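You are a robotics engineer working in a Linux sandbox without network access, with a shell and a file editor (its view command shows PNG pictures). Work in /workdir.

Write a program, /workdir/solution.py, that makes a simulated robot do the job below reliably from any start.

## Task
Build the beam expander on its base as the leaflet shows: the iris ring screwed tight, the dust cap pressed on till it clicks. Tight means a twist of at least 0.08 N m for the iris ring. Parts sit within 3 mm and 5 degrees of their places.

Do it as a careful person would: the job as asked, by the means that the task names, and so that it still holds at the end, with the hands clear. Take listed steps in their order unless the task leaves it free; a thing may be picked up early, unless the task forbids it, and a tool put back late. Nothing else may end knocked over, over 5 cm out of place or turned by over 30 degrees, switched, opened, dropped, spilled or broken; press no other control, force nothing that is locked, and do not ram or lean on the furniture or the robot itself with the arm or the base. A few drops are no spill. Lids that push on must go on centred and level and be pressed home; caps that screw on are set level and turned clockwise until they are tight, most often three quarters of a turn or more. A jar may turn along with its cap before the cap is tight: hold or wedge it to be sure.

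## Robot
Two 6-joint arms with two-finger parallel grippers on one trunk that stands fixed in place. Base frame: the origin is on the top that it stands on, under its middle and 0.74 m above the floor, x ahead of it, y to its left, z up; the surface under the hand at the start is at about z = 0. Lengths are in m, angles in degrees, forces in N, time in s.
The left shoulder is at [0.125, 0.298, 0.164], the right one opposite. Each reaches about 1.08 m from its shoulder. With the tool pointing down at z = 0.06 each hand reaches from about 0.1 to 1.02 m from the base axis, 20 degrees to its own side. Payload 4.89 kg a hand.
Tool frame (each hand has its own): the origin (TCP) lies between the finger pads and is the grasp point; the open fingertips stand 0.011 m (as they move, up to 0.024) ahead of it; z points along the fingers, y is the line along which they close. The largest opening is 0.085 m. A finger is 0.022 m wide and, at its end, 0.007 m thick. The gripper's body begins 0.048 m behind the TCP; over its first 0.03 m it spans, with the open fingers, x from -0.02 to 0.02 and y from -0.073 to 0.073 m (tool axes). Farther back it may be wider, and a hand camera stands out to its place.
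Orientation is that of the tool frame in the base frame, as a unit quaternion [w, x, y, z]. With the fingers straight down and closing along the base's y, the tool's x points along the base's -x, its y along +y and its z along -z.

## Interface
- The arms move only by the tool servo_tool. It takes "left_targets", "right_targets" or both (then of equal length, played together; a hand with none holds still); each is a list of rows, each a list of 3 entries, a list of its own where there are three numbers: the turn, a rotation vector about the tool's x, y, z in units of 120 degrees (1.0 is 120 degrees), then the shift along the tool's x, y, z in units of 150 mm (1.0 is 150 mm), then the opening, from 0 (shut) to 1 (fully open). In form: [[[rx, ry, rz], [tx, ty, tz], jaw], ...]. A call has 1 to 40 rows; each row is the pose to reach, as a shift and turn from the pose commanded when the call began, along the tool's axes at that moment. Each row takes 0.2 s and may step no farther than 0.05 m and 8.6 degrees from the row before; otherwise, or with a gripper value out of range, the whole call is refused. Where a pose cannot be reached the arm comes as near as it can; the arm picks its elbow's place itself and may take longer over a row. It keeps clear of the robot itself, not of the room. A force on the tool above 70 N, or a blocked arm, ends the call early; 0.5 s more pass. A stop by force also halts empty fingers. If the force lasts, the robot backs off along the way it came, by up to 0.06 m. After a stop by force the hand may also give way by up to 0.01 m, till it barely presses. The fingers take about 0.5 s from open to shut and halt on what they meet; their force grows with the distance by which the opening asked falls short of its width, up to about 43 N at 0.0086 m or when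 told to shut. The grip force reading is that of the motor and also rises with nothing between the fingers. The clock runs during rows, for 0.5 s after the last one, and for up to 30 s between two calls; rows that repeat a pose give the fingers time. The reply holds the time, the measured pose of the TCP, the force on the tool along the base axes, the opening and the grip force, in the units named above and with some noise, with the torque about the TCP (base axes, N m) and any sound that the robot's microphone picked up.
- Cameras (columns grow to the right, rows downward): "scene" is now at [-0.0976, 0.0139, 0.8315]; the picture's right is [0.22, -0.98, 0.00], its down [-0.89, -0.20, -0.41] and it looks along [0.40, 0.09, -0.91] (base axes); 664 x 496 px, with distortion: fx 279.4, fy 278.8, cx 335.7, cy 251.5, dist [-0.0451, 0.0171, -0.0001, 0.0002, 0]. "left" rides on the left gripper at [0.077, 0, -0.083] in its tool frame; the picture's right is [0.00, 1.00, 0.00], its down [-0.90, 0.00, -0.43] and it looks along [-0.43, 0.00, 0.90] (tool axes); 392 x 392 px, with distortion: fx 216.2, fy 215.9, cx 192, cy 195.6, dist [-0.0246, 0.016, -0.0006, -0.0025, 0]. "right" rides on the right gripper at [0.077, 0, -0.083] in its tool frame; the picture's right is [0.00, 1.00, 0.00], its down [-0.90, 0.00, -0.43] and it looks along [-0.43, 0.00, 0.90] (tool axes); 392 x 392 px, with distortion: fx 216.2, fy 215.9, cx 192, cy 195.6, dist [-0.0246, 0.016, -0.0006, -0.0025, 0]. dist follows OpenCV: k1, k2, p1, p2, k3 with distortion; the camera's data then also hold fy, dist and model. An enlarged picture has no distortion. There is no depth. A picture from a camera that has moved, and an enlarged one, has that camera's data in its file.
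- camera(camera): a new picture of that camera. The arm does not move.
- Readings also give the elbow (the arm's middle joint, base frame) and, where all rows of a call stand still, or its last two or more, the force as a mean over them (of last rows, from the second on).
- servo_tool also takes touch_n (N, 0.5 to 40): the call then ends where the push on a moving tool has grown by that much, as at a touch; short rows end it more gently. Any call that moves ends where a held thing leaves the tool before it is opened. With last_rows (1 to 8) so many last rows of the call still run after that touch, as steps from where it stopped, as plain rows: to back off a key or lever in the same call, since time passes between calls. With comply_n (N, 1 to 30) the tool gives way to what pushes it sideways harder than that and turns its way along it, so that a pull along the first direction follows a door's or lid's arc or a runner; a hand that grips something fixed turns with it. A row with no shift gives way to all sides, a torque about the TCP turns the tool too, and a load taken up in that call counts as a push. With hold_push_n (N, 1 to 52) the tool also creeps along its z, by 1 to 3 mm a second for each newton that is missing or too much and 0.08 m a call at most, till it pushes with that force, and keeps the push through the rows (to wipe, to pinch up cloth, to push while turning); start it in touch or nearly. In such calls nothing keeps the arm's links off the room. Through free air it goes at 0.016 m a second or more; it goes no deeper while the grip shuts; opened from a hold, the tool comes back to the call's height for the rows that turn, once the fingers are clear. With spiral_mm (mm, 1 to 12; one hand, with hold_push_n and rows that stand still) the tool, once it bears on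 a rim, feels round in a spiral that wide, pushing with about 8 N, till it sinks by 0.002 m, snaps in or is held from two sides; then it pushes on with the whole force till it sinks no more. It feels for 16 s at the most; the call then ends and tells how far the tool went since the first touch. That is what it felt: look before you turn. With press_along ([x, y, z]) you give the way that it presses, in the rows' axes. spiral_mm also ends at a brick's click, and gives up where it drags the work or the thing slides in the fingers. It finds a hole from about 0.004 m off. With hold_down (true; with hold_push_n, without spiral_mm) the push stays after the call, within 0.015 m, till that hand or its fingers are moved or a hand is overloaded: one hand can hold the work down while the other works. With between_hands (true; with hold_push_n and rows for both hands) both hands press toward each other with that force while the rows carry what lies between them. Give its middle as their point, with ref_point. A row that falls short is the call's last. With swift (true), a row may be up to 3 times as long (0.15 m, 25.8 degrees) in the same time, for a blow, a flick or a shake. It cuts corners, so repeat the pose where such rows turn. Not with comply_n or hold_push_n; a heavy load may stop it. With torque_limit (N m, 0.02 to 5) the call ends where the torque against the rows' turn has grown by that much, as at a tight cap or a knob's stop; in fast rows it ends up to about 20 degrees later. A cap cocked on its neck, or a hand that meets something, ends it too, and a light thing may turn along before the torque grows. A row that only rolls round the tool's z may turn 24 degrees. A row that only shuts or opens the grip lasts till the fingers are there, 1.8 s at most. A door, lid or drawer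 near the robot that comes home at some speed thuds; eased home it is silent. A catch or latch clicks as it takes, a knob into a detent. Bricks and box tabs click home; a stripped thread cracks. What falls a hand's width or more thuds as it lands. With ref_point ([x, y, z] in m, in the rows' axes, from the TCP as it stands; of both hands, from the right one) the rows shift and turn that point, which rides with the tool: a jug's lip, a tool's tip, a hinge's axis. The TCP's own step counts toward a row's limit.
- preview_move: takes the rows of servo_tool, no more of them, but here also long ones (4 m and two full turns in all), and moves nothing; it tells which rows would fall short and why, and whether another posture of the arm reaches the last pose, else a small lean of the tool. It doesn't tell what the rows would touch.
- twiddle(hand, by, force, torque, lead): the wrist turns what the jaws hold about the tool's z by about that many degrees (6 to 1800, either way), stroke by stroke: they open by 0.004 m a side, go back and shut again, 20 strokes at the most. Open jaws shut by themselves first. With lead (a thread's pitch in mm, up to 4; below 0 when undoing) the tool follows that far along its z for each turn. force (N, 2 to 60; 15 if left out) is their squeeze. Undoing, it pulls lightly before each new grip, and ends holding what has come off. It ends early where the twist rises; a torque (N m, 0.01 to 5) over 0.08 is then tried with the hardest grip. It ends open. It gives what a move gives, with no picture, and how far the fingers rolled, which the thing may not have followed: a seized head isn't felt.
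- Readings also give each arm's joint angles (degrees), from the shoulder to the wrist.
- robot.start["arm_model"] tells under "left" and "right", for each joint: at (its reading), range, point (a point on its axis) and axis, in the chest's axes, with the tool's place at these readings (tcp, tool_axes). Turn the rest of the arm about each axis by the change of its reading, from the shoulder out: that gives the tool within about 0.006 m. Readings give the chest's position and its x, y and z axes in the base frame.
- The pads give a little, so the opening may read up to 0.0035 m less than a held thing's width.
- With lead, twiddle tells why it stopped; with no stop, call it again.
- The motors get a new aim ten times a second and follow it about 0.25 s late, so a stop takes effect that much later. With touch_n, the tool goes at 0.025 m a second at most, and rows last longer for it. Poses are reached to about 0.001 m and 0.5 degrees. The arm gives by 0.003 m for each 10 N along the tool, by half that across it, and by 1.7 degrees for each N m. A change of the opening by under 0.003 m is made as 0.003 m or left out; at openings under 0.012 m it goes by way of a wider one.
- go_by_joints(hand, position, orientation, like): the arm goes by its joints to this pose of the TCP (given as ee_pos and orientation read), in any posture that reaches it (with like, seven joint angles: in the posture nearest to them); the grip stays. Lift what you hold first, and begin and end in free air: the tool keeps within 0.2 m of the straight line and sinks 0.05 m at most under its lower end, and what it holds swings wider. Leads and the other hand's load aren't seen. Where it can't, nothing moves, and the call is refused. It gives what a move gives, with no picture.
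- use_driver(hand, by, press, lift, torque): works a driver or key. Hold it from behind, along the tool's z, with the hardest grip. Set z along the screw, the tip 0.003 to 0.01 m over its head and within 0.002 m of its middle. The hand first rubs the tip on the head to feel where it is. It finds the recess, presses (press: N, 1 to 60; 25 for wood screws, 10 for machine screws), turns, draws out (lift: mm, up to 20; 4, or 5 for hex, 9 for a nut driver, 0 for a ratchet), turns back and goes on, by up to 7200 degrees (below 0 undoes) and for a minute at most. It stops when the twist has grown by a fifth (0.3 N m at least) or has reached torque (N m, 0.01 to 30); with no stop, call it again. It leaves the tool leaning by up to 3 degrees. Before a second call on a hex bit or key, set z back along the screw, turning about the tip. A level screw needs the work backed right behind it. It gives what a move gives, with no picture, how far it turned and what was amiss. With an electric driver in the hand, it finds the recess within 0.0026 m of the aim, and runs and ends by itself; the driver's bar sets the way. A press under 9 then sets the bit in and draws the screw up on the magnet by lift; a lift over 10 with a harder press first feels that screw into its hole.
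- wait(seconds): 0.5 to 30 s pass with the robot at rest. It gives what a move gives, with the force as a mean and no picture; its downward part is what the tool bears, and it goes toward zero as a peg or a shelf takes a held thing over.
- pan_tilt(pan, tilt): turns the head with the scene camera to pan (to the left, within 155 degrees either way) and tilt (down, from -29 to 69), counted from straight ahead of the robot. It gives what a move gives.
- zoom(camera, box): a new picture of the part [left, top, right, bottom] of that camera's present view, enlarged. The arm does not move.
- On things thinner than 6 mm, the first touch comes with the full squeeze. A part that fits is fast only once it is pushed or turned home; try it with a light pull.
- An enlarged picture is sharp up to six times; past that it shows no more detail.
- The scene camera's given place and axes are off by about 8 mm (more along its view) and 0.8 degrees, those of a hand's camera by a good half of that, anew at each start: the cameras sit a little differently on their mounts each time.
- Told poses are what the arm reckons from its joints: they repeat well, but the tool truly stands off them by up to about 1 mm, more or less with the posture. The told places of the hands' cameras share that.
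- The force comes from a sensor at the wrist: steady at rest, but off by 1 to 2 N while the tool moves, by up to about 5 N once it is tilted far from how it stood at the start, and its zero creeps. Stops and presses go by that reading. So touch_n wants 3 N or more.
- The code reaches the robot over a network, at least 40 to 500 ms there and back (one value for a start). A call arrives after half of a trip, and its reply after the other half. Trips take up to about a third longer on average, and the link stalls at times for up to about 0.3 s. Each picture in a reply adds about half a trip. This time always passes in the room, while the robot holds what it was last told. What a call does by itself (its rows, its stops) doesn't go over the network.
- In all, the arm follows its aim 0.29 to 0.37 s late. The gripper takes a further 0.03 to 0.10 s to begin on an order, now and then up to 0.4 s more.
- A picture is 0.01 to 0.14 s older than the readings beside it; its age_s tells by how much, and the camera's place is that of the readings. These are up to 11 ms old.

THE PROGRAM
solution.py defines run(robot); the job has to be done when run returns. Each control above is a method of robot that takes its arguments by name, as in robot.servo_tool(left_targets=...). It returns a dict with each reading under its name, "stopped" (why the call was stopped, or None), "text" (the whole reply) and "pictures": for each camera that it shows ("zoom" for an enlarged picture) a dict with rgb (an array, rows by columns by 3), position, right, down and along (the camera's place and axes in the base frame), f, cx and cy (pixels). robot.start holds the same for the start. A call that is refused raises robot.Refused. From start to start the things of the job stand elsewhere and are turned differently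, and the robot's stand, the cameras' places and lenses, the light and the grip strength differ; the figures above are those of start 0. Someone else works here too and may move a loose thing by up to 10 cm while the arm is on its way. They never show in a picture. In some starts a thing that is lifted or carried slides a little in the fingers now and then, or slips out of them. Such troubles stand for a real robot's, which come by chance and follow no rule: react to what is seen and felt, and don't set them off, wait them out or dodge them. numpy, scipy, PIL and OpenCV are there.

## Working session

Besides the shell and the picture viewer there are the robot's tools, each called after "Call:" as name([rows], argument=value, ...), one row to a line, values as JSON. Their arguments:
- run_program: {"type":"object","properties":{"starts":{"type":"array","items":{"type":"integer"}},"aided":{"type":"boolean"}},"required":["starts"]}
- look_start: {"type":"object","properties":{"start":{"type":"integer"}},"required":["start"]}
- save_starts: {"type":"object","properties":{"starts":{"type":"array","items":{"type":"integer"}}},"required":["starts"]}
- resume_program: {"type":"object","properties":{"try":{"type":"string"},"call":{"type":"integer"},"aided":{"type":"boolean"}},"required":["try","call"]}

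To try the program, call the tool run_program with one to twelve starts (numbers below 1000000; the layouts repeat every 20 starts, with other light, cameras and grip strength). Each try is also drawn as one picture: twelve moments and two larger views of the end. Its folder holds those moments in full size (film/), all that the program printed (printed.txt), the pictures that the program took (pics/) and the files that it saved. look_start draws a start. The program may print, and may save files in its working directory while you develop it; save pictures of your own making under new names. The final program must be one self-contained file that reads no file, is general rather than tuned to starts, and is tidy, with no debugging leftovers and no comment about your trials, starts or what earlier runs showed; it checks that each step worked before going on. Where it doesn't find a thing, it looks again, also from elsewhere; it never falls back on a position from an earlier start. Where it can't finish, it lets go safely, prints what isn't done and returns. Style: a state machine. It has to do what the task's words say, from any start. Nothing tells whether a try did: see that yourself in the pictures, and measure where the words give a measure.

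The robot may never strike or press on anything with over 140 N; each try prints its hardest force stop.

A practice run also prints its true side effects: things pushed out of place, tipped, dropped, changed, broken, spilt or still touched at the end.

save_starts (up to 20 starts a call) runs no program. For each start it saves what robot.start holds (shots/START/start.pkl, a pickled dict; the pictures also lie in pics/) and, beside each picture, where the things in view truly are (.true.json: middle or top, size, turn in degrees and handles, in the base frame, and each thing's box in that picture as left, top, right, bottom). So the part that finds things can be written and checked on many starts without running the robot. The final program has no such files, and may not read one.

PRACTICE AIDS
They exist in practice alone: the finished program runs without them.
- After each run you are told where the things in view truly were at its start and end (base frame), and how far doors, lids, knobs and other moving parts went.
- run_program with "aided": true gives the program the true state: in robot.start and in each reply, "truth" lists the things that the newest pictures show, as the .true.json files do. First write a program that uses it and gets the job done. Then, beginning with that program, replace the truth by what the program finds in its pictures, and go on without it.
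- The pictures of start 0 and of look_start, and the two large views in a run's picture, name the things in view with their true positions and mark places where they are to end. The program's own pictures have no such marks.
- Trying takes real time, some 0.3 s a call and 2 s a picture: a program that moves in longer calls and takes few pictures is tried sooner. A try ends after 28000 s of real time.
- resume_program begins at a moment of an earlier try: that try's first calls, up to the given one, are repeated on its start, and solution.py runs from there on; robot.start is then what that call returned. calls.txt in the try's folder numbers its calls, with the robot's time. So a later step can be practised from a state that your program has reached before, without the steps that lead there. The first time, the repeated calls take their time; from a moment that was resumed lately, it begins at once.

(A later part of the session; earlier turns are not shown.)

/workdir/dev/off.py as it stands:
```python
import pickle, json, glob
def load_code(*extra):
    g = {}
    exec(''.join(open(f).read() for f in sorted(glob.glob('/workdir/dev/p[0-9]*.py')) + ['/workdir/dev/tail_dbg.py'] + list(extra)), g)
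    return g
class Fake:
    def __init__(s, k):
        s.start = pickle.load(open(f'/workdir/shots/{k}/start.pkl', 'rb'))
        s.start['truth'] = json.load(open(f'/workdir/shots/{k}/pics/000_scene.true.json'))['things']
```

```bash
cd /workdir/dev; cat p80_machine.py; cat tail_dbg.py; cat mk.sh ed.py
```

```text
# ---------------------------------------------------------------- the state machine

MOST_TROUBLES = 10                # for one step
HOME = 1.5                        # how near to its seat a part counts as home
NUDGES = [(0, 0), (0, 0), (1.3, 0), (-1.3, 0), (0, 1.3), (0, -1.3)]
LOWEST_IN_CAGE = 104.5            # the knuckles meet the rods' ends if the fingertips go lower
IRIS_TORQUE, IRIS_LEAD = 0.2, 1.0
CAP_PUSHES = (15, 25, 38, 50)


class State(Enum):
    SURVEY = auto()
    CALIBRATE = auto()
    PLAN = auto()
    SEARCH = auto()
    PICK = auto()
    PUT_DOWN = auto()
    PUT_BACK = auto()
    CARRY = auto()
    INSERT = auto()
    LET_IN = auto()
    SCREW = auto()
    SQUARE = auto()
    PRESS = auto()
    CHECK = auto()
    RECOVER = auto()
    INSPECT = auto()
    FINISH = auto()
    DONE = auto()


class Builder:
    """Each state is the method of its name, which returns the next state."""

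    def __init__(self, robot):
        self.robot, self.bench = robot, Bench(robot)
        self.hand = self.bench.hands[0]
        self.move = None              # the present pick, and what is to follow it
        self.turn = 0.0               # the part's turn on its seat
        self.over = self.beside = None
        self.troubles = []            # of the present step
        self.last_seen = np.zeros(3)  # where a search begins
        self.lifted = False           # whether the step's part has been taken up and not put down again
        self.fastened = False         # whether it has been screwed tight or has clicked

    def run(self, state=State.SURVEY):
        while state is not State.DONE:
            try:
                state = getattr(self, state.name.lower())()
            except (Trouble, self.robot.Refused) as trouble:
                self.note(trouble)
                state = State.DONE if state is State.FINISH else State.RECOVER
            if len(self.troubles) > MOST_TROUBLES and state is not State.DONE:
                state = State.FINISH

    def note(self, trouble):
        print(trouble)
        self.troubles.append(trouble)

    @property
    def step(self):
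        return STEPS[len(self.bench.built)]

    def seated(self):
        """The tool's pose with its load on the seat."""
        return self.bench.base @ upright(self.step[1], self.turn) @ inverse(self.hand.load.pose)

    def height_over_seat(self):
        return (self.hand.pose @ self.hand.load.pose)[2, 3] - apply(self.bench.base, self.step[1])[2]

    def take(self, hand):
        self.hand = hand
        self.bench.use(hand)

    # Finding out

    def survey(self):
        self.bench.survey()
        return State.PLAN if all(hand.calibrated for hand in self.bench.hands) else State.CALIBRATE

    def calibrate(self):
        bench = self.bench
        for hand in reversed(bench.hands):
            if not hand.calibrated:
                seen = bench.base
                self.take(hand)
                calibrate(bench, hand)
                bench.correct_head((bench.base[:3, 3] - seen[:3, 3]) * [1, 1, 0])
        return State.PLAN

    def plan(self):
        if len(self.bench.built) == len(STEPS):
            return State.FINISH
        kind, seat = self.step
        if self.bench.missing()[kind]:
            return State.SEARCH
        self.move = plan_move(self.bench, kind, seat)
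        if not self.move:
            raise Trouble(f"there is no way to take the {kind.name}")
        return State.PICK

    def search(self):
        """Look the table over with the hands' cameras, beginning where the part was last seen."""
        bench, kind = self.bench, self.step[0]
        grid = [np.array([x, y, 0.0]) for x in (130, 330, 530) for y in range(-500, 501, 200)]
        grid.sort(key=lambda point: np.linalg.norm(point - self.last_seen))
        for point in [self.last_seen * [1, 1, 0]] + grid:
            hand, pose = bench.best_hand(search_views(point))
            if hand:
                self.take(hand)
                hand.asked_opening = FULL_OPENING
                bench.spoilt.append(pose)
                bench.travel(hand, pose)
                bench.gather(bench.hand_plan(hand, point))
            if not bench.missing()[kind]:
                return State.PLAN
        raise Trouble(f"the {kind.name} is nowhere to be seen")

    # Handling

    def pick(self):
        bench, move = self.bench, self.move
        hand, part, kind = move.hand, move.part, move.part.kind
        self.take(hand)
        self.last_seen = part.middle()
        bench.spoilt.append(move.grasp)
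        hand.asked_opening = kind.shape.width + FINGER_GAP
        bench.travel(hand, move.viewpoint)
        grip, fit = inverse(part.pose) @ move.grasp, find_close_up(hand, part)
        if fit.score < GOOD_FIT:
            return self.lose(part)
        same_way_round, part.pose = fit.pose[:3, 2] @ part.pose[:3, 2] > 0, fit.pose
        if not same_way_round:
            self.note(f"the {kind.name} lies the other way round")
            return State.PLAN
        grasp = part.pose @ grip
        lowest_tip = apply(grasp, fingertip(hand.opening) * Z)[2] - corner_drop(tool_tilt(grasp))
        above = shifted(grasp, (part.heights()[1] + 8 - lowest_tip) * Z)
        hand.go(above)
        if hand.feel((grasp, 5), force=6) and hand.pose[2, 3] > grasp[2, 3] + 2:
            raise Trouble(f"the fingers met something over the {kind.name}")
        view, shape = look_at(hand, part, 6)
        fit = locate(view, shape, [part.pose], 2, (5, 5, 0.5, 0, 0, 3), hand.screens(), pivot=kind.shape.height / 2)
        if fit.score < GOOD_FIT:
            hand.go(above)
            return self.lose(part)
        part.pose = fit.pose
        move.grasp = part.pose @ grip
        hand.go(move.grasp)
        hand.grip(part)
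        bench.spoilt.pop()
        bench.loose.remove(part)
        self.lifted = True
        hand.go(shifted(hand.aim, 45 * Z), step=10)
        return State.CARRY if move.seating else State.PUT_DOWN

    def lose(self, part):
        self.bench.loose.remove(part)
        self.note(f"the {part.kind.name} is not where it was")
        return State.SEARCH

    def put_down(self):
        poses = putting_down(self.bench, self.hand, self.move.last_tilt)
        if not poses:
            raise Trouble("there is no place to put the part down")
        self.set_down(poses[0], 0.0)
        return State.PLAN

    def put_back(self):
        self.set_down(self.move.grasp, self.move.part.heights()[0])
        return State.SURVEY

    def set_down(self, pose, floor):
        bench, hand = self.bench, self.hand
        at = Part(hand.load.kind, pose @ hand.load.pose).middle()[:2]
        bench.travel(hand, shifted(pose, 45 * Z))
        with suppress(Unseen):
            measure_load(hand)
        part = Part(hand.load.kind, settled(Part(hand.load.kind, hand.pose @ hand.load.pose), at, floor))
        down = part.pose @ inverse(hand.load.pose)
        hand.go(shifted(down, 30 * Z))
        if not hand.feel((shifted(down, 5 * Z), 4), (shifted(down, -5 * Z), 1), force=4):
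            raise Trouble("the part did not meet the table")
        hand.release(FINGER_GAP)
        bench.loose.append(part)
        self.lifted = False
        hand.go(shifted(hand.aim, 60 * Z), step=15)

    def carry(self):
        bench, hand, (kind, seat) = self.bench, self.hand, self.step
        hand.load.pose = squared_up(kind, hand.load.pose)
        poses = best_seating(bench, hand, kind, seat, hand.load.pose)[1]
        if not poses:
            raise Trouble(f"there is no way to seat the {kind.name}")
        seated, self.over, self.beside = poses
        bench.spoilt.append(seated)
        self.turn = yaw_of(inverse(bench.base) @ seated @ hand.load.pose)
        bench.travel(hand, self.beside, margin=9)
        measure_load(hand)
        measure_tower(bench, hand, seat[2] + kind.entry)
        self.over = shifted(self.seated(), (self.over[2, 3] - seated[2, 3]) * Z)
        hand.go(shifted(hand.aim, max(self.over[2, 3] - hand.aim[2, 3], 0) * Z), step=10)
        if hand.feel((self.over, 5), force=5):
            raise Trouble(f"the {kind.name} met the tower")
        return State.LET_IN if kind is GOLD else State.INSERT

    def insert(self):
        """Lower the part by touch.  Where it lands on a rim, measure again and try a little to the side."""
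        hand, (kind, seat) = self.hand, self.step
        for nudge in NUDGES:
            goal = nudged(self.seated(), np.r_[nudge, 0, 0, 0, 0])
            legs = [(kind.entry + 3, 4), (kind.entry - 4, 1), (3, 2.5), (-4, 1)]
            legs = [(shifted(goal, z * Z), step) for z, step in legs if z != 3 or kind.entry > 12]
            touched = hand.feel(*legs, force=5)
            if touched and self.height_over_seat() > HOME:
                measure_load(hand)
            if touched and self.height_over_seat() < (kind.entry - 1 if kind.proud else HOME):
                return State.SCREW if kind is IRIS else self.let_go()
            hand.go(shifted(hand.aim, max(kind.entry + 4 - self.height_over_seat(), 4) * Z), step=5)
            measure_load(hand)
            measure_tower(self.bench, hand, seat[2] + kind.entry)
        raise Trouble(f"the {kind.name} does not go in")

    def let_in(self):
        """The fingers cannot reach this seat between the rods: the part slips down the last bit."""
        hand, seated = self.hand, self.seated()
        tips = apply(seated, fingertip(hand.opening) * Z)[2]
        hand.feel((shifted(seated, (LOWEST_IN_CAGE - tips) * Z), 3), force=4)
        return self.let_go(4)

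    def screw(self):
        hand = self.hand
        if not hand.load:
            self.grip_on_tower(Part(IRIS, upright(np.add(self.step[1], IRIS.proud * Z))))
        tight = hand.tighten(IRIS_TORQUE, IRIS_LEAD) or hand.tighten(IRIS_TORQUE, IRIS_LEAD)
        hand.go(shifted(hand.aim, 30 * Z), step=12)
        if not tight:
            raise Trouble("the iris ring does not get tight")
        return State.SQUARE

    def square(self):
        """The twist has turned the cage within its play: the flat pads set the end plate straight again."""
        self.grip_on_tower(self.bench.built[-1])
        self.hand.release()
        self.hand.go(shifted(self.hand.aim, 45 * Z), step=12)
        self.fastened = True
        return State.CHECK

    def grip_on_tower(self, part):
        """Take hold of a part, posed in the base's frame, from above."""
        bench, hand = self.bench, self.hand
        part = Part(part.kind, bench.base @ part.pose)
        hand.asked_opening = part.kind.shape.width + FINGER_GAP
        options = [[grasp, shifted(grasp, 45 * Z)] for grasp in grasps(part, 0, 0, True)]
        poses = bench.best(hand, options, hand.asked_opening, BASE)[1]
        if not poses:
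            raise Trouble(f"there is no way to take hold of the {part.kind.name}")
        hand.go(poses[1])
        if hand.feel((poses[0], 5), force=5):
            raise Trouble("the fingers met the tower")
        hand.grip(part)

    def press(self):
        """Press the cap home with the shut fingertips."""
        hand, top = self.hand, apply(self.bench.base, np.add(self.step[1], CAP.shape.height * Z))
        home = facing(top, fingertip(0) * Z, tool_yaw(hand.pose))
        hand.go(shifted(home, 25 * Z), step=12)
        hand.set_opening(0)
        hand.feel((shifted(home, 10 * Z), 4), (shifted(home, -3 * Z), 1), force=5)
        for force in CAP_PUSHES:
            hand.push(force)
            if hand.clicked:
                break
        self.fastened = hand.clicked
        hand.back_off(40)
        if not self.fastened:
            raise Trouble("the dust cap does not click")
        return State.CHECK

    def let_go(self, gap=8.0):
        hand = self.hand
        hand.release(gap)
        hand.go(shifted(hand.aim, (self.over[2, 3] - hand.aim[2, 3]) * Z), step=12)
        return State.PRESS if self.step[0] is CAP else State.CHECK

    def check(self):
        kind, seat = self.step
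        part = Part(kind, upright(seat))
        self.hand.asked_opening = 60
        self.hand.go(self.beside, step=20)
        if not is_seated(self.bench, self.hand, part):
            raise Trouble(f"the {kind.name} is not on its seat")
        self.bench.built.append(part)
        self.troubles, self.bench.spoilt, self.lifted, self.fastened = [], [], False, False
        return State.PLAN

    # Getting out of trouble

    def recover(self):
        hand = self.hand
        self.last_seen = hand.pose[:3, 3]
        if not hand.parked:
            hand.back_off(20)
            hand.go(hand.raised(hand.aim, max(hand.aim[2, 3], 280)), step=15)
        if hand.load:
            return State.PUT_BACK
        return State.INSPECT if self.lifted else State.SURVEY

    def inspect(self):
        """A part that has left the fingers may be in its place after all."""
        bench, (kind, seat) = self.bench, self.step
        hand, self.beside = bench.best_hand(tower_views(bench))
        if hand:
            self.take(hand)
            hand.asked_opening = 60
            bench.spoilt.append(self.beside)
            with suppress(Unseen):
                bench.travel(hand, self.beside)
                if is_seated(bench, hand, Part(kind, upright(seat)), kind.proud):
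                    return State.CHECK if self.fastened else {IRIS: State.SCREW, CAP: State.PRESS}.get(kind, State.CHECK)
        return State.SURVEY

    def finish(self):
        for kind, _ in STEPS[len(self.bench.built):]:
            print(f"not done: {kind.name}")
        if self.hand.load:
            self.recover()
            self.put_back()
        for hand in self.bench.hands:
            hand.park()
        return State.DONE


def run(robot):
    Builder(robot).run()


# ======== development only
import pickle as _pk, time as _tm, os as _os, io as _io, traceback as _tb
np.set_printoptions(suppress=True, precision=2, linewidth=200)
cv2.setNumThreads(1); _LASTV = []
LOG = []; CALLS = [0]; FITS = []; TRACE = []
_NAMES = {id(v): n for n, v in list(globals().items()) if isinstance(v, (Kind, Shape))}
for _n, _v in list(globals().items()):
    if isinstance(_v, Kind): _NAMES[id(_v.shape)] = _n + ".shape"
def _overlay(view, shape, T, screens, text):
    im = (255 * (np.clip(view.rgb, 0, 255) / 255.) ** 0.65).astype(np.uint8).copy()
    k = 392 / im.shape[0]
    im = cv2.resize(im, None, fx=k, fy=k, interpolation=cv2.INTER_AREA) if k != 1 else im
    for l in _LASTV: l._slopes.clear()
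    _LASTV[:] = [view]
    e = visible_edges(view, shape, T, screens) if shape is not None else None
    if e is not None and len(e.points):
        off, w, n = e.find(T, 1.5)
        for u, o, ww in zip(e.pixels(T) * k, off, w):
            cv2.circle(im, (int(u[0] * 8), int(u[1] * 8)), 6, (0, 255, 0) if abs(o) < 1.3 and ww > .1 else (255, 0, 0), -1, cv2.LINE_AA, 3)
    cv2.putText(im, text, (3, 14), 0, .45, (255, 255, 0), 1, cv2.LINE_AA)
    out = np.zeros((392, 392, 3), np.uint8); w = min(im.shape[1], 392); out[:, :w] = im[:392, :w]
    return out
_refine = refine
def refine(views, shape, T, spread, screens=(), pivot=None, prior=None, yaw=0.0):
    fit = _refine(views, shape, T, spread, screens, pivot, prior, yaw)
    v = views[-1]
    if not isinstance(v, Plan):
        key = _NAMES.get(id(shape), "tower").replace(".shape", "")
        old = v.__dict__.setdefault("fits", {}).get(key)
        if old is None or fit.score > old[0].score: v.fits[key] = (fit, shape, screens)
    return fit
def flush():
    over = []
    for i, l in enumerate(LOG):
        v = l.pop("view")
        l["fits"] = {k: (f.score, f.pose) for k, (f, _, _) in getattr(v, "fits", {}).items()}
        if l["state"] == "calibrate": continue
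        for k, (f, shape, screens) in (getattr(v, "fits", None) or {"-": (Fit(None), None, ())}).items():
            over.append((v, shape, f.pose, screens, f"v{i} c{l['call']} {l['state']} {k} {f.score:.2f}"))
    for k in range(0, min(len(over), 300), 20):
        ims = [_overlay(*o) for o in over[k:k + 20]]; ims = ims + [0 * ims[0]] * (-len(ims) % 5)
        cv2.imwrite(f"over{k // 20}.jpg", np.vstack([np.hstack(ims[i:i + 5]) for i in range(0, len(ims), 5)])[..., ::-1], [1, 88])
    _pk.dump(LOG, open("log.pkl", "wb"))
def trace(*a):
    TRACE.append(f"[{CALLS[0]} t{Spy.t:.0f}] " + " ".join(str(x) for x in a))
    open("trace.txt", "a").write(TRACE[-1] + "\n")
class Spy:
    t = 0; state = ""
    def __init__(s, robot):
        s._r = robot; s.start = robot.start; s.Refused = robot.Refused; s.truth = robot.start.get("truth"); Spy.t = robot.start.get("t", 0); s.last = robot.start
    def __getattr__(s, name):
        f = getattr(s._r, name)
        def call(**kw):
            r = f(**kw); CALLS[0] += 1
            if r.get("truth") is not None: s.truth = r["truth"]
            if "t" in r: Spy.t = r["t"]
            if "left_ee_pos" in r: s.last = r
            extra = [l for l in r.get("text", "").split("\n") if l and not l.startswith(("t:", "left_", "right_", "chest", "head pan", "Pictures", "picture", "stops so far", "hardest press")) and "joints allow" not in l]
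            extra = [l for l in extra if "changed by as much as was asked" not in l]
            if name not in ("zoom", "camera") and extra: trace("   ", name, "|", " / ".join(extra)[:260])
            return r
        return call
_look = Hand.look
def look(self, point, radius):
    for l in LOG[-3:]: l['view']._slopes.clear()
    v = _look(self, point, radius)
    LOG.append(dict(call=CALLS[0], state=Spy.state, view=v, side=self.side, rgb=v.rgb, f=v.f, centre=v.centre, camera=v.camera.copy(), tool=v.tool, opening=self.opening, truth=self.robot.truth))
    return v
Hand.look = look
_feel = Hand.feel
def feel(self, *legs, force=5.0):
    r = _feel(self, *legs, force=force)
    trace("    feel", r, "to goal", (self.pose[:3, 3] - legs[-1][0][:3, 3]), "F", self.force)
    return r
Hand.feel = feel
def say(hand, tag):
    trace(f"{tag}: p", hand.pose[:3, 3], "F", hand.force, "M", hand.moment, f"w {hand.opening:.1f}", (hand.stopped or "")[:70])
    print(TRACE[-1])
def tru(robot, name, near):
    c = [t for t in robot.truth or [] if t["name"] == name]
    if not c: return None
    t = min(c, key=lambda t: np.linalg.norm(1000 * np.array(t["centre"]) - near))
    return t["centre"], t["yaw"], t["tilt"], t["foot_top_z"]
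_measure_load = measure_load
def measure_load(hand):
    a = hand.pose @ squared_up(hand.load.kind, hand.load.pose)
    _measure_load(hand)
    b = hand.pose @ hand.load.pose; R = rot(Z, tool_yaw(hand.pose))
    trace("    load moved", (b[:3, 3] - a[:3, 3]) @ R, rotvec(b[:3, :3] @ a[:3, :3].T) @ R, "mid in tool", hand.load.middle())
_measure_tower = measure_tower
def measure_tower(bench, hand, height, *more):
    a = bench.base; v = _measure_tower(bench, hand, height, *more)
    trace("    tower moved", bench.base[:3, 3] - a[:3, 3], round(wrap(yaw_of(bench.base) - yaw_of(a)), 2))
    return v
class _P(_pk.Pickler):
    def persistent_id(s, o):
        return "robot" if isinstance(o, Spy) else _NAMES.get(id(o))
def dump(builder, state):
    name = f"state{CALLS[0]}.pkl"
    st = builder.robot.start
    d = {k: v for k, v in vars(builder).items()}
    d["troubles"] = [str(t) for t in builder.troubles]
    flat = lambda o: {k: v for k, v in vars(o).items()}
    class P(_P):
        def reducer_override(s, o):
            if isinstance(o, type) and o.__name__ in ("Bench", "Hand", "Part", "Move"): return eval, ("__CLASSES__['%s']" % o.__name__,)
            return NotImplemented
    P(open(name, "wb"), 4).dump(dict(d=d, state=state, call=CALLS[0], pics={s: st["pictures"][s] for s in ("left", "right")}, arm_model=st["arm_model"]))
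def restore(robot, path):
    import builtins; builtins.__CLASSES__ = globals()
    class U(_pk.Unpickler):
        def persistent_load(s, n): return robot if n == "robot" else eval(n, globals())
    s = U(open(path, "rb")).load()
    robot.start = dict(robot.start, pictures=s["pics"], arm_model=s["arm_model"])
    b = Builder.__new__(Builder); vars(b).update(s["d"]); CALLS[0] = s["call"]
    return b, State[s["state"].upper()]
def instrument():
    for st in State:
        name = st.name.lower()
        if hasattr(Builder, name):
            def wrapped(self, _f=getattr(Builder, name), _n=name):
                Spy.state = _n; k = len(self.bench.built); t0 = _tm.process_time()
                trace(_n.upper(), k, STEPS[k][0].name if k < len(STEPS) else "", self.hand.side)
                if _n != "calibrate": dump(self, _n)
                try:
                    r = _f(self)
                except Exception as e:
                    trace("  TROUBLE", repr(e)[:300], "at", self.hand.pose[:3, 3]); raise
                if _n == "plan" and r is State.PICK:
                    m = self.move; trace("    move", m.hand.side, m.part.middle(), "pitch", m.part.pitch(), "yaw", round(tool_yaw(m.grasp)), "tilt", round(tool_tilt(m.grasp)), m.last_tilt, "seat" if m.seating else "RELAY", f"cpu {_tm.process_time() - t0:.1f}")
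                if _n in ("survey", "search"):
                    trace("    loose", [(p.kind.name.split()[0], *p.middle().round().astype(int).tolist(), p.pitch()) for p in self.bench.loose], "base", self.bench.base[:3, 3], "missing", [k.name for k in self.bench.missing()])
                return r
            setattr(Builder, name, wrapped)
RESUME = None
def run(robot):
    robot = Spy(robot); instrument()
    try:
        if RESUME:
            b, state = restore(robot, RESUME); b.run(prepare(b, state))
        else:
            Builder(robot).run()
    except Exception:
        _tb.print_exc(); print(_tb.format_exc()[-900:])
    finally:
        flush(); import resource; print("calls", CALLS[0], "looks", len(LOG), "MB", resource.getrusage(0).ru_maxrss // 1024, "cpu", int(_tm.process_time()))
def prepare(b, state): return state
#!/bin/bash
# mk.sh extra files...   -> solution.py = p*.py + debug tail + extras
cd /workdir/dev; cat p[0-9]*.py tail_dbg.py "$@" > ../solution.py; python3 -m pyflakes ../solution.py 2>/dev/null | head; python3 -c "import ast;ast.parse(open('/workdir/solution.py').read())"
def sub(f,a,b):
    s=open(f).read(); assert s.count(a)==1,(f,s.count(a),a); open(f,'w').write(s.replace(a,b))
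def between(f,a,b,new):
    s=open(f).read(); assert s.count(a)==1,(f,s.count(a),a); i=s.index(a); j=s.index(b,i+1) if b else len(s); open(f,'w').write(s[:i]+new+s[j:])
```

```bash
cd /workdir/runs; ls 033_start25 | head -50; ls 033_start25 | wc -l; grep -v "^\[[0-9]* t[0-9]*\]     \(servo\|feel\)" 033_start25/trace.txt | cut -c1-220 | tail -60
```

```text
calls.txt
film
film.png
pics
printed.txt
solution.py
state0.pkl
state104.pkl
state107.pkl
state109.pkl
state117.pkl
state123.pkl
state126.pkl
state128.pkl
state136.pkl
state142.pkl
state146.pkl
state148.pkl
state156.pkl
state162.pkl
state166.pkl
state168.pkl
state176.pkl
state182.pkl
state217.pkl
state219.pkl
state226.pkl
state64.pkl
state76.pkl
state81.pkl
state89.pkl
state91.pkl
state99.pkl
33grep: 033_start25/trace.txt: No such file or directory
```

```bash
cd /workdir/dev; cat k1.py; cat z1.py; cat c1.py; cat plan_test.py
```

```text
from off import *
globals().update(load_code())
h=Hand(Fake(4),'right')
def gap(T,op=35):
    (shoulder,elbow,first,bend,wrist),_,_=h.posture(T); own=hand_spheres(op); P=apply(T,own[:,:3]); hub=h.foot+SHOULDER_HEIGHT*Z; off=shoulder-hub
    seg=lambda a,b,r:(np.linalg.norm(P[:,None]-np.linspace(a,b,20),axis=2).min(1)-own[:,3]-r).min()
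    return np.array([seg(h.foot,hub,60),seg(hub,shoulder+0.1*off,60),seg(shoulder,elbow+off,55),seg(elbow,first,45)])
print('blocked 24',gap(pointing_down((205.2,-337.1,184.8),-15,35)))
print('short 27',gap(pointing_down((119.1,-273.8,185.6),30,35)))
for z in (20,85,185): print('ok 24',z,gap(pointing_down((190,-358,z),15,35)),'ok 27',gap(pointing_down((110,-285,z),60,35)))


def run(robot):
    b = Bench(robot); rng = np.random.default_rng(1); out = []
    for h in b.hands: h.park()
    h = b.hands[0]; h.unpark()
    h.go(pointing_down((380, -300, 300), 20)); h.set_opening(40)
    posts = np.array([*MAST] + [(*k.foot[:2], 85, 240) for k in b.hands], float)
    while len(out) < 420:
        near = len(out) % 3
        p = np.r_[h.foot[:2] + (rot(Z, rng.uniform(-40, 110)) @ X)[:2] * rng.uniform(110, 330), rng.uniform(20, 300)] if near else rng.uniform((40, -500, 20), (560, 450, 300))
        T = pointing_down(p, rng.uniform(-180, 180), rng.choice([0, 20, -20, 35, -35, 43, 55]))
        if not h.reaches(T) or b.room(h, [T], 40, posts) < 1: continue
        over = h.raised(T, 300)
        ps = h.path(h.aim, over, 60, 20) + h.path(over, T, 60, 20)
        if len(ps) > 40 or not all(h.reaches(P) for P in ps): continue
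        try: r = robot.preview_move(**h._rows(ps))
        except robot.Refused as e: print("refused", e); out.append((T, len(ps), "refused")); continue
        out.append((T, len(ps), r["text"]))
        if len(out) < 3: print(r["text"][:400], list(r))
    _pk.dump(out, open("prev.pkl", "wb"))
from off import *
import sys,re
globals().update(load_code())
def views(run):
    L=pickle.load(open(f'/workdir/runs/{run}/log.pkl','rb'))
    tr=open(f'/workdir/runs/{run}/trace.txt').read()
    st=[(int(m[1]),m[2],int(m[3])) for m in re.finditer(r'\[(\d+) t\d+\] ([A-Z_]+) (\d+) ',tr)]
    for l in L:
        k=[s[2] for s in st if s[0]<l['call']][-1]
        v=View(dict(rgb=l['rgb'],f=l['f'],cx=l['centre'][0],cy=l['centre'][1]),l['camera'],l['tool'])
        yield l,k,v
def tower(k): return Assembly([(BASE.shape,np.eye(4))]+[(kind.shape,upright(seat)) for kind,seat in STEPS[:k]])
if __name__=='__main__':
  for run in sys.argv[1:]:
    base=None; neg={}
    for l,k,v in views(run):
        if 'tower' in l['fits']: base=l['fits']['tower'][1]
        if l['state'] not in('check','inspect') and not (l['state']=='carry' and 'tower' in l['fits']): continue
        kind,seat=STEPS[k]; S=base@upright(seat); shape=ROD_HEAD if kind is ROD else kind.shape
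        scr=[(fingers(l['opening']),v.tool),(tower(k),base)]
        f0=refine([v],shape,S,(.4,.4,.5,0,0,1),scr); f1=refine([v],shape,S,(1,1,3,0,0,0) if kind is ROD else (1,1,3,4,4,2),scr)
        top=kind.shape.height*Z
        if l['state']=='carry': neg[k]=(f0.score,f1.score); continue
        print(run[-7:],k,kind.name[:10].ljust(10),f's0 {f0.score:.2f} s1 {f1.score:.2f}', apply(f0.pose,top)-apply(S,top), apply(f1.pose,top)-apply(S,top), f'lean {lean_of(f1.pose):.1f}','| absent %.2f %.2f'%neg.get(k,(0,0)))
from off import *
import sys,time
g=load_code(); globals().update(g)
KINDS={k.name:k for k,_ in STEPS}
import re
def truth_of(k):
    F=Fake(k); return F,F.start['truth']
EXTRA={7:[('gold waveplate cell',None)],11:[('iris ring',(218,-457))],18:[('short lens tube',(283,416))]}
LEAF={0:(460,148),1:(496,-28),2:(532,-56),6:(460,-61),9:(500,4),11:(495,23),13:(490,30),15:(524,-116),17:(518,-44),18:(482,89),7:(441,-67)}
def fake_go(self,legs,step):
    for b,rf in legs:
        bad=[T for T in self.path(self.aim,b,step,round_foot=rf) if not self.reaches(T)]
        if bad: print('      unreachable on way',self.side,len(bad),bad[0][:3,3],self.aim[:3,3],b[:3,3])
        self.aim=self.pose=b
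    self.parked=False
Hand.follow=fake_go
def setup(k):
    F,T=truth_of(k); b=Bench(F); rods=[]
    for t in T:
        c=1000*np.array(t['centre']); P=upright((c[0],c[1],1000*t['foot_top_z'][0]),t['yaw'])
        if t['name'].startswith('fibre'): b.base=P
        elif t['name'] in KINDS:
            b.loose.append(Part(KINDS[t['name']],P))
            if t['name']=='cage rod': rods.append(c)
    for n,p in EXTRA.get(k,[]):
        if p: b.loose.append(Part(KINDS[n],upright((*p,0))))
    rods=np.array(rods); b.stand=Part(STAND,upright(rods.mean(0)*[1,1,0],heading(rods[-1]-rods[0])))
    if k in LEAF:
        x,y=LEAF[k]; b.surroundings=[(x+200+1e5,0,1e5,1e4)]+[(x+90,530+y,140,400) for y in (150,300)]; b.leaflet=[(x+back,y+dy,16,min(2*(back+16),270)) for dy in range(-216,217,24) for back in range(16,170,22)]
    return b
if __name__=='__main__':
  for k in map(int,sys.argv[1:]):
    b=setup(k); out=[]; t0=time.time()
    for h in b.hands: h.park()
    for kind,seat in STEPS:
        if not any(p.kind is kind for p in b.loose): b.built.append(Part(kind,upright(seat))); out.append('-'); continue
        for _ in range(4):
            m=plan_move(b,kind,seat)
            if not m: out.append('NONE '+kind.name); break
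            h=m.hand; b.use(h); h.asked_opening=kind.shape.width+10
            try:
                b.travel(h,m.viewpoint); r=b.room(h,[m.grasp],h.asked_opening,b.posts(m.part)); h.go(m.grasp); h.load=Part(kind,inverse(m.grasp)@m.part.pose); b.loose.remove(m.part); h.go(shifted(m.grasp,45*Z))
                tag=f"{kind.name[:4]}:{h.side[0]}{tool_tilt(m.grasp):.0f}/{r:.0f}"
                if m.seating:
                    h.load.pose=squared_up(kind,h.load.pose); r2,poses=best_seating(b,h,kind,seat,h.load.pose); b.travel(h,poses[2],margin=9); h.load=None; out.append(tag+f"/{r2:.0f}"); break
                poses=putting_down(b,h,m.last_tilt); b.travel(h,poses[1]); b.loose.append(Part(kind,poses[0]@h.load.pose)); h.load=None; out.append(tag+f" RELAY{poses[0][:2,3].round()}")
            except Trouble as e:
                out.append(f'TROUBLE {kind.name} {e}'); h.load=None; break
        b.built.append(Part(kind,upright(seat)))
    print(k,' '.join(out),f'{time.time()-t0:.0f}s')
```

```bash
cd /workdir/runs; cat 033_start25/printed.txt | cut -c1-200 | tail -20; echo; cat 033_start29/printed.txt | cut -c1-200 | tail; ls 033_start29 033_start27 | head -80 | tr '\n' ' '; ls 033_start25/pics | wc -l; du -sh /workdir/runs; df -h /workdir
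```

```text
the cage rod does not go in

the right camera saw the base too seldom
the cage rod does not go in
033_start27: calls.txt film film.png log.pkl over0.jpg over1.jpg over10.jpg over11.jpg over12.jpg over13.jpg over14.jpg over15.jpg over2.jpg over3.jpg over4.jpg over5.jpg over6.jpg over7.jpg over8.jpg over9.jpg pics printed.txt solution.py state0.pkl state100.pkl state1005.pkl state1013.pkl state1019.pkl state102.pkl state1027.pkl state1033.pkl state1041.pkl state1047.pkl state1055.pkl state1061.pkl state1069.pkl state1075.pkl state1083.pkl state1089.pkl state1097.pkl state110.pkl state1103.pkl state1111.pkl state1117.pkl state1125.pkl state1131.pkl state1139.pkl state1145.pkl state1153.pkl state1159.pkl state116.pkl state1167.pkl state1173.pkl state1181.pkl state1187.pkl state119.pkl state1195.pkl state1201.pkl state1209.pkl state121.pkl state1215.pkl state1223.pkl state1229.pkl state1237.pkl state1243.pkl state1251.pkl state1257.pkl state1265.pkl state1271.pkl state1279.pkl state1285.pkl state129.pkl state1293.pkl state1299.pkl state1307.pkl state1313.pkl state1321.pkl state1327.pkl state1335.pkl 218
3.1G	/workdir/runs
Filesystem      Size  Used Avail Use% Mounted on
/dev/vda        252G  4.5G   77G   6% /
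```

View /workdir/runs/033_start25/film.png

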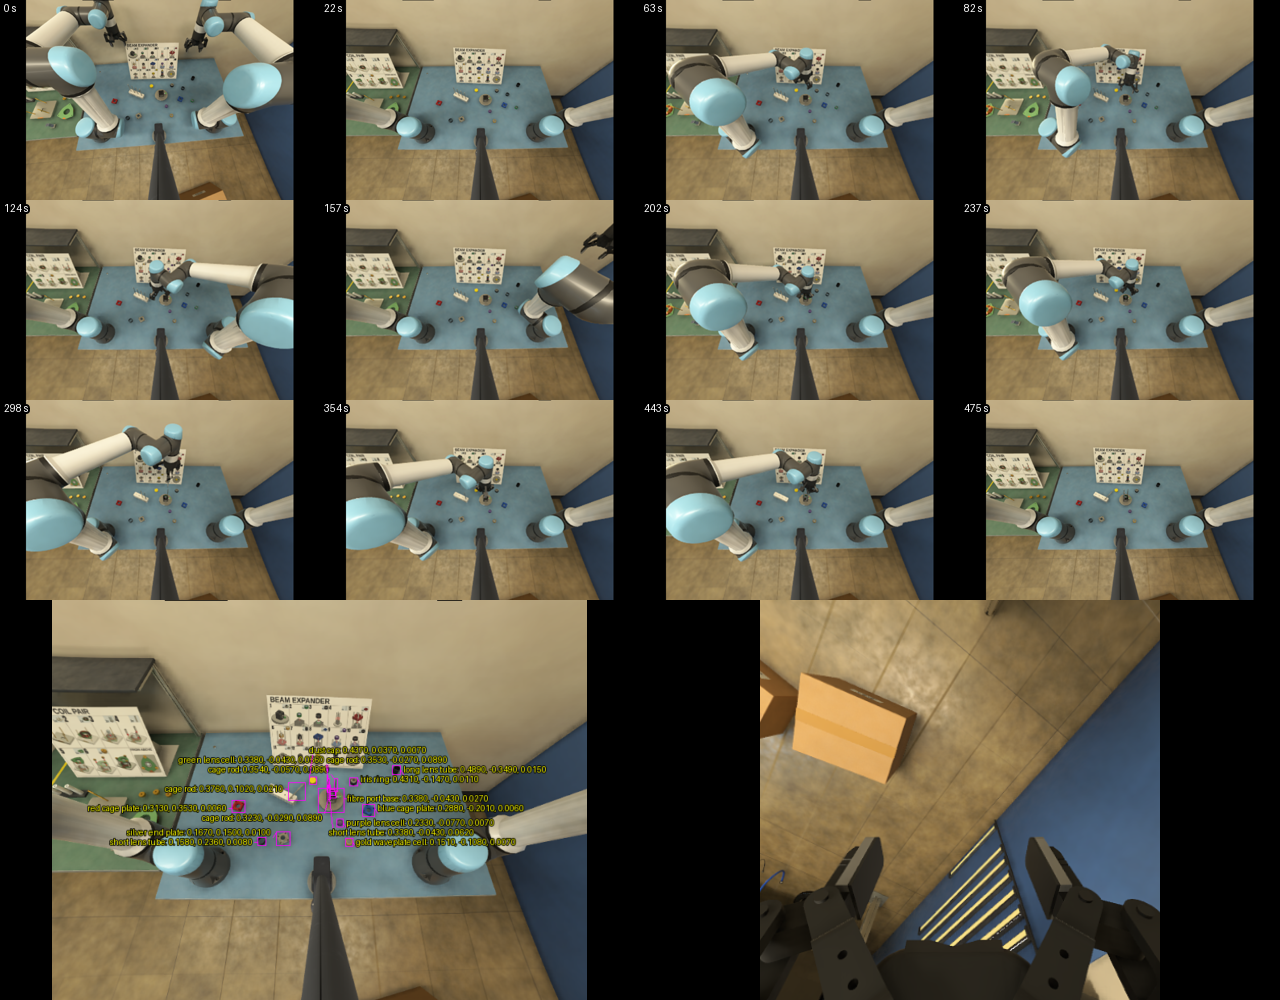

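```bash
cd /workdir/runs; for r in 0*; do if [ -f $r/trace.txt ]; then n=$(grep -c "\] CARRY\|\] PUT_DOWN" $r/trace.txt); s=$(grep -c "Dropped" $r/trace.txt); echo "$r carries $n drops $s"; grep -B3 -A6 "Dropped" $r/trace.txt | grep "Dropped\|loose\|move \|servo_tool |" | cut -c1-260; fi; done
```

```text
024_start18 carries 7 drops 0
025_start18 carries 11 drops 0
026_start18 carries 4 drops 0
027_start18 carries 0 drops 0
028_start18 carries 0 drops 0
029_start18 carries 2 drops 0
030_start18 carries 5 drops 0
031_start18 carries 8 drops 0
032_start18 carries 16 drops 0
032_start20 carries 16 drops 1
[263 t602]     servo_tool | heard: thud / stopped in row 20 (right hand): the held thing left the tool; the commanded pose is now the measured one
[263 t602]   TROUBLE Dropped('the blue cage plate slipped out of the fingers') at [220.4  22.7 206.9]
[283 t624]     loose [('blue', 245, -27, 6, 0), ('iris', 127, -159, 11, 0), ('dust', 341, 15, 7, 0), ('short', 246, 201, 8, 0), ('purple', 340, -121, 7, 0), ('silver', 375, 451, 10, 0)] base [155.36  67.78   0.18] missing []
032_start21 carries 15 drops 0
032_start22 carries 15 drops 0
033_start24 carries 18 drops 2
[111 t251]     servo_tool | stops so far: 1
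[112 t253]     servo_tool | stops so far: 1
[113 t255]     servo_tool | stops so far: 1 / stopped in row 5 (right hand): the held thing left the tool; the commanded pose is now the measured one
[113 t255]   TROUBLE Dropped('the green lens cell slipped out of the fingers') at [ 389.5 -240.7   73. ]
[114 t256]     servo_tool | stops so far: 1
[115 t260]     servo_tool | stops so far: 1
[116 t264]     servo_tool | stops so far: 1
[441 t1125]     servo_tool | stops so far: 1
[442 t1128]     servo_tool | heard: thud / stops so far: 1 / stopped in row 13 (left hand): the held thing left the tool; the commanded pose is now the measured one
[442 t1128]   TROUBLE Dropped('the dust cap slipped out of the fingers') at [ 185.9 -101.3  210.3]
[443 t1130]     servo_tool | stops so far: 1
[444 t1133]     servo_tool | stops so far: 1
[445 t1136]     servo_tool | stops so far: 1
033_start26 carries 17 drops 0
033_start27 carries 83 drops 4
[381 t968]     servo_tool | heard: thud / stopped in row 13 (left hand): the held thing left the tool; the commanded pose is now the measured one
[381 t968]   TROUBLE Dropped('the iris ring slipped out of the fingers') at [ 179.7 -161.   197. ]
[404 t992]     loose [('iris', 221, -189, 11, 180), ('dust', 392, 10, 7, 0)] base [161.26 -43.31   0.28] missing []
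[498 t1216]     servo_tool | stopped in row 6 (right hand): the held thing left the tool; the commanded pose is now the measured one
[498 t1216]   TROUBLE Dropped('the iris ring slipped out of the fingers') at [330.9 -61.2  73.5]
[521 t1243]     loose [('iris', 353, -48, 11, 180), ('dust', 392, 10, 7, 0)] base [161.48 -44.17   0.29] missing []
[560 t1364]     servo_tool | heard: thud / stopped in row 6 (left hand): the held thing left the tool; the commanded pose is now the measured one
[560 t1364]   TROUBLE Dropped('the iris ring slipped out of the fingers') at [329.5 -59.9 184.4]
[583 t1388]     loose [('iris', 294, -109, 11, 180), ('dust', 392, 10, 6, 0)] base [160.6  -42.99   0.57] missing []
[1349 t2996]     servo_tool | stopped in row 6 (right hand): the held thing left the tool; the commanded pose is now the measured one
[1349 t2996]   TROUBLE Dropped('the iris ring slipped out of the fingers') at [ 344.4 -164.9   72.9]
[1372 t3021]     loose [('iris', 376, -170, 11, 180), ('dust', 392, 10, 6, 0)] base [161.14 -44.23   0.58] missing []
033_start28 carries 15 drops 0
033_start3 carries 15 drops 2
[222 t406]     servo_tool | stopped in row 6 (right hand): the held thing left the tool; the commanded pose is now the measured one
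[222 t406]   TROUBLE Dropped('the gold waveplate cell slipped out of the fingers') at [160.8 -72.6  78.2]
[245 t427]     loose [('blue', 266, -322, 6, 0), ('iris', 346, -164, 11, 0), ('short', 136, -122, 8, 0), ('long', 403, -84, 15, 0), ('gold', 159, -71, 7, 0), ('dust', 290, -168, 6, 0), ('purple', 185, -244, 7, 0), ('silver', 394, -1, 10, 0)] base [277.38  -4.9
[256 t471]     servo_tool | heard: thud / stopped in row 17 (right hand): the held thing left the tool; the commanded pose is now the measured one
[256 t471]   TROUBLE Dropped('the gold waveplate cell slipped out of the fingers') at [311.4   5.1 193.8]
```

```bash
cd /workdir/runs; grep -h -B2 -A1 "TROUBLE" 033_start24/trace.txt 033_start26/trace.txt 033_start27/trace.txt 033_start28/trace.txt 033_start3/trace.txt 032_start*/trace.txt | grep -v "stops so far: 1$" | grep -v "^--" | cut -c1-330 | grep "TROUBLE\|stopped\|short\|reach" | grep -v "Dropped\|held thing left"; cat /workdir/dev/off.py; ls /workdir/shots | tr '\n' ' '
```

```text
[68 t165]     servo_tool | stops so far: 1 / stopped in row 29 (right hand): the arm was blocked (arm near the robot's body); the commanded pose is now the measured one
[68 t165]   TROUBLE Trouble("the right arm was stopped: stopped in row 29 (right hand): the arm was blocked (arm near the robot's body); the commanded pose is now the measured one") at [ 205.2 -337.1  184.8]
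[201 t453]     servo_tool | right hand out of reach, approached as far as the arm can: row 10 (row 10: the arm would meet the robot's body; short by 0.007 m and 2.0 degrees)
[201 t453]   TROUBLE Trouble('the right arm fell short of its goal') at [ 119.1 -273.8  185.6]
[359 t794]   TROUBLE Trouble('the dust cap is not on its seat') at [ 444.7 -169.3  209.9]
[410 t910]     servo_tool | the right wrist leant on something, up to 81 N / stops so far: 1 / stopped in row 4 (right hand): the arm was blocked; the commanded pose is now the measured one
[410 t910]   TROUBLE Trouble('the right arm was stopped: stopped in row 4 (right hand): the arm was blocked; the commanded pose is now the measured one') at [ 573.3 -499.8  304.5]
[431 t943]     servo_tool | the right wrist leant on something, up to 156 N / hardest press of base, trunk or arm so far: 137 N / stops so far: 2 / stopped in row 14 (right hand): the arm was blocked (hand on something outside); the commanded pose is now the measured one
[431 t943]   TROUBLE Trouble('the right arm was stopped: stopped in row 14 (right hand): the arm was blocked (hand on something outside); the commanded pose is now the measured one') at [ 621.3 -514.2  245.1]
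[451 t977]     servo_tool | the right wrist leant on something, up to 79 N / hardest press of base, trunk or arm so far: 137 N / stops so far: 3 / stopped in row 19 (right hand): the arm was blocked (hand on something outside); the commanded pose is now the measured one
[451 t977]   TROUBLE Trouble('the right arm was stopped: stopped in row 19 (right hand): the arm was blocked (hand on something outside); the commanded pose is now the measured one') at [ 650.3 -589.8  230.4]
[474 t1017]     servo_tool | the right wrist leant on something, up to 46 N / hardest press of base, trunk or arm so far: 137 N / stops so far: 4 / stopped in row 12 (right hand): the arm was blocked; the commanded pose is now the measured one
[474 t1017]   TROUBLE Trouble('the right arm was stopped: stopped in row 12 (right hand): the arm was blocked; the commanded pose is now the measured one') at [ 638.7 -578.7  223.3]
[475 t1018]     servo_tool | the right wrist leant on something, up to 76 N / hardest press of base, trunk or arm so far: 137 N / stops so far: 5 / stopped in row 3 (right hand): the arm was blocked (hand on something outside); the commanded pose is now the measured one
[476 t1019]     servo_tool | the right wrist leant on something, up to 29 N / hardest press of base, trunk or arm so far: 137 N / stops so far: 6 / stopped in row 4 (right hand): the arm was blocked; the commanded pose is now the measured one
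[476 t1019]   TROUBLE Trouble('the right arm was stopped: stopped in row 4 (right hand): the arm was blocked; the commanded pose is now the measured one') at [ 635.9 -576.7  234.3]
[536 t1151]   TROUBLE Trouble('the dust cap is nowhere to be seen') at [215.8 350.1 174.6]
[571 t1220]     servo_tool | the left wrist leant on something, up to 71 N / hardest press of base, trunk or arm so far: 137 N / stops so far: 7 / stopped in row 11 (left hand): the arm was blocked (hand on something outside); the commanded pose is now the measured one
[571 t1220]   TROUBLE Trouble('the left arm was stopped: stopped in row 11 (left hand): the arm was blocked (hand on something outside); the commanded pose is now the measured one') at [616.1 281.6 224.4]
[592 t1256]     servo_tool | the left wrist leant on something, up to 73 N / hardest press of base, trunk or arm so far: 137 N / stops so far: 8 / stopped in row 13 (left hand): the arm was blocked (hand on something outside); the commanded pose is now the measured one
[592 t1256]   TROUBLE Trouble('the left arm was stopped: stopped in row 13 (left hand): the arm was blocked (hand on something outside); the commanded pose is now the measured one') at [625.3 302.2 267.9]
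[613 t1290]     servo_tool | the left wrist leant on something, up to 30 N / hardest press of base, trunk or arm so far: 137 N / stops so far: 9 / stopped in row 18 (left hand): the arm was blocked (hand on something outside); the commanded pose is now the measured one
[613 t1290]   TROUBLE Trouble('the left arm was stopped: stopped in row 18 (left hand): the arm was blocked (hand on something outside); the commanded pose is now the measured one') at [649.1 379.9 234.8]
[634 t1326]     servo_tool | the left wrist leant on something, up to 136 N / hardest press of base, trunk or arm so far: 137 N / stops so far: 10 / stopped in row 17 (left hand): the arm was blocked (hand on something outside); the commanded pose is now the measured one
[634 t1326]   TROUBLE Trouble('the left arm was stopped: stopped in row 17 (left hand): the arm was blocked (hand on something outside); the commanded pose is now the measured one') at [645.5 429.2 252.3]
import pickle, json, glob
def load_code(*extra):
    g = {}
    exec(''.join(open(f).read() for f in sorted(glob.glob('/workdir/dev/p[0-9]*.py')) + ['/workdir/dev/tail_dbg.py'] + list(extra)), g)
    return g
class Fake:
    def __init__(s, k):
        s.start = pickle.load(open(f'/workdir/shots/{k}/start.pkl', 'rb'))
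        s.start['truth'] = json.load(open(f'/workdir/shots/{k}/pics/000_scene.true.json'))['things']
0 1 10 11 12 13 14 15 16 17 18 19 2 3 4 5 6 7 8 9 
```

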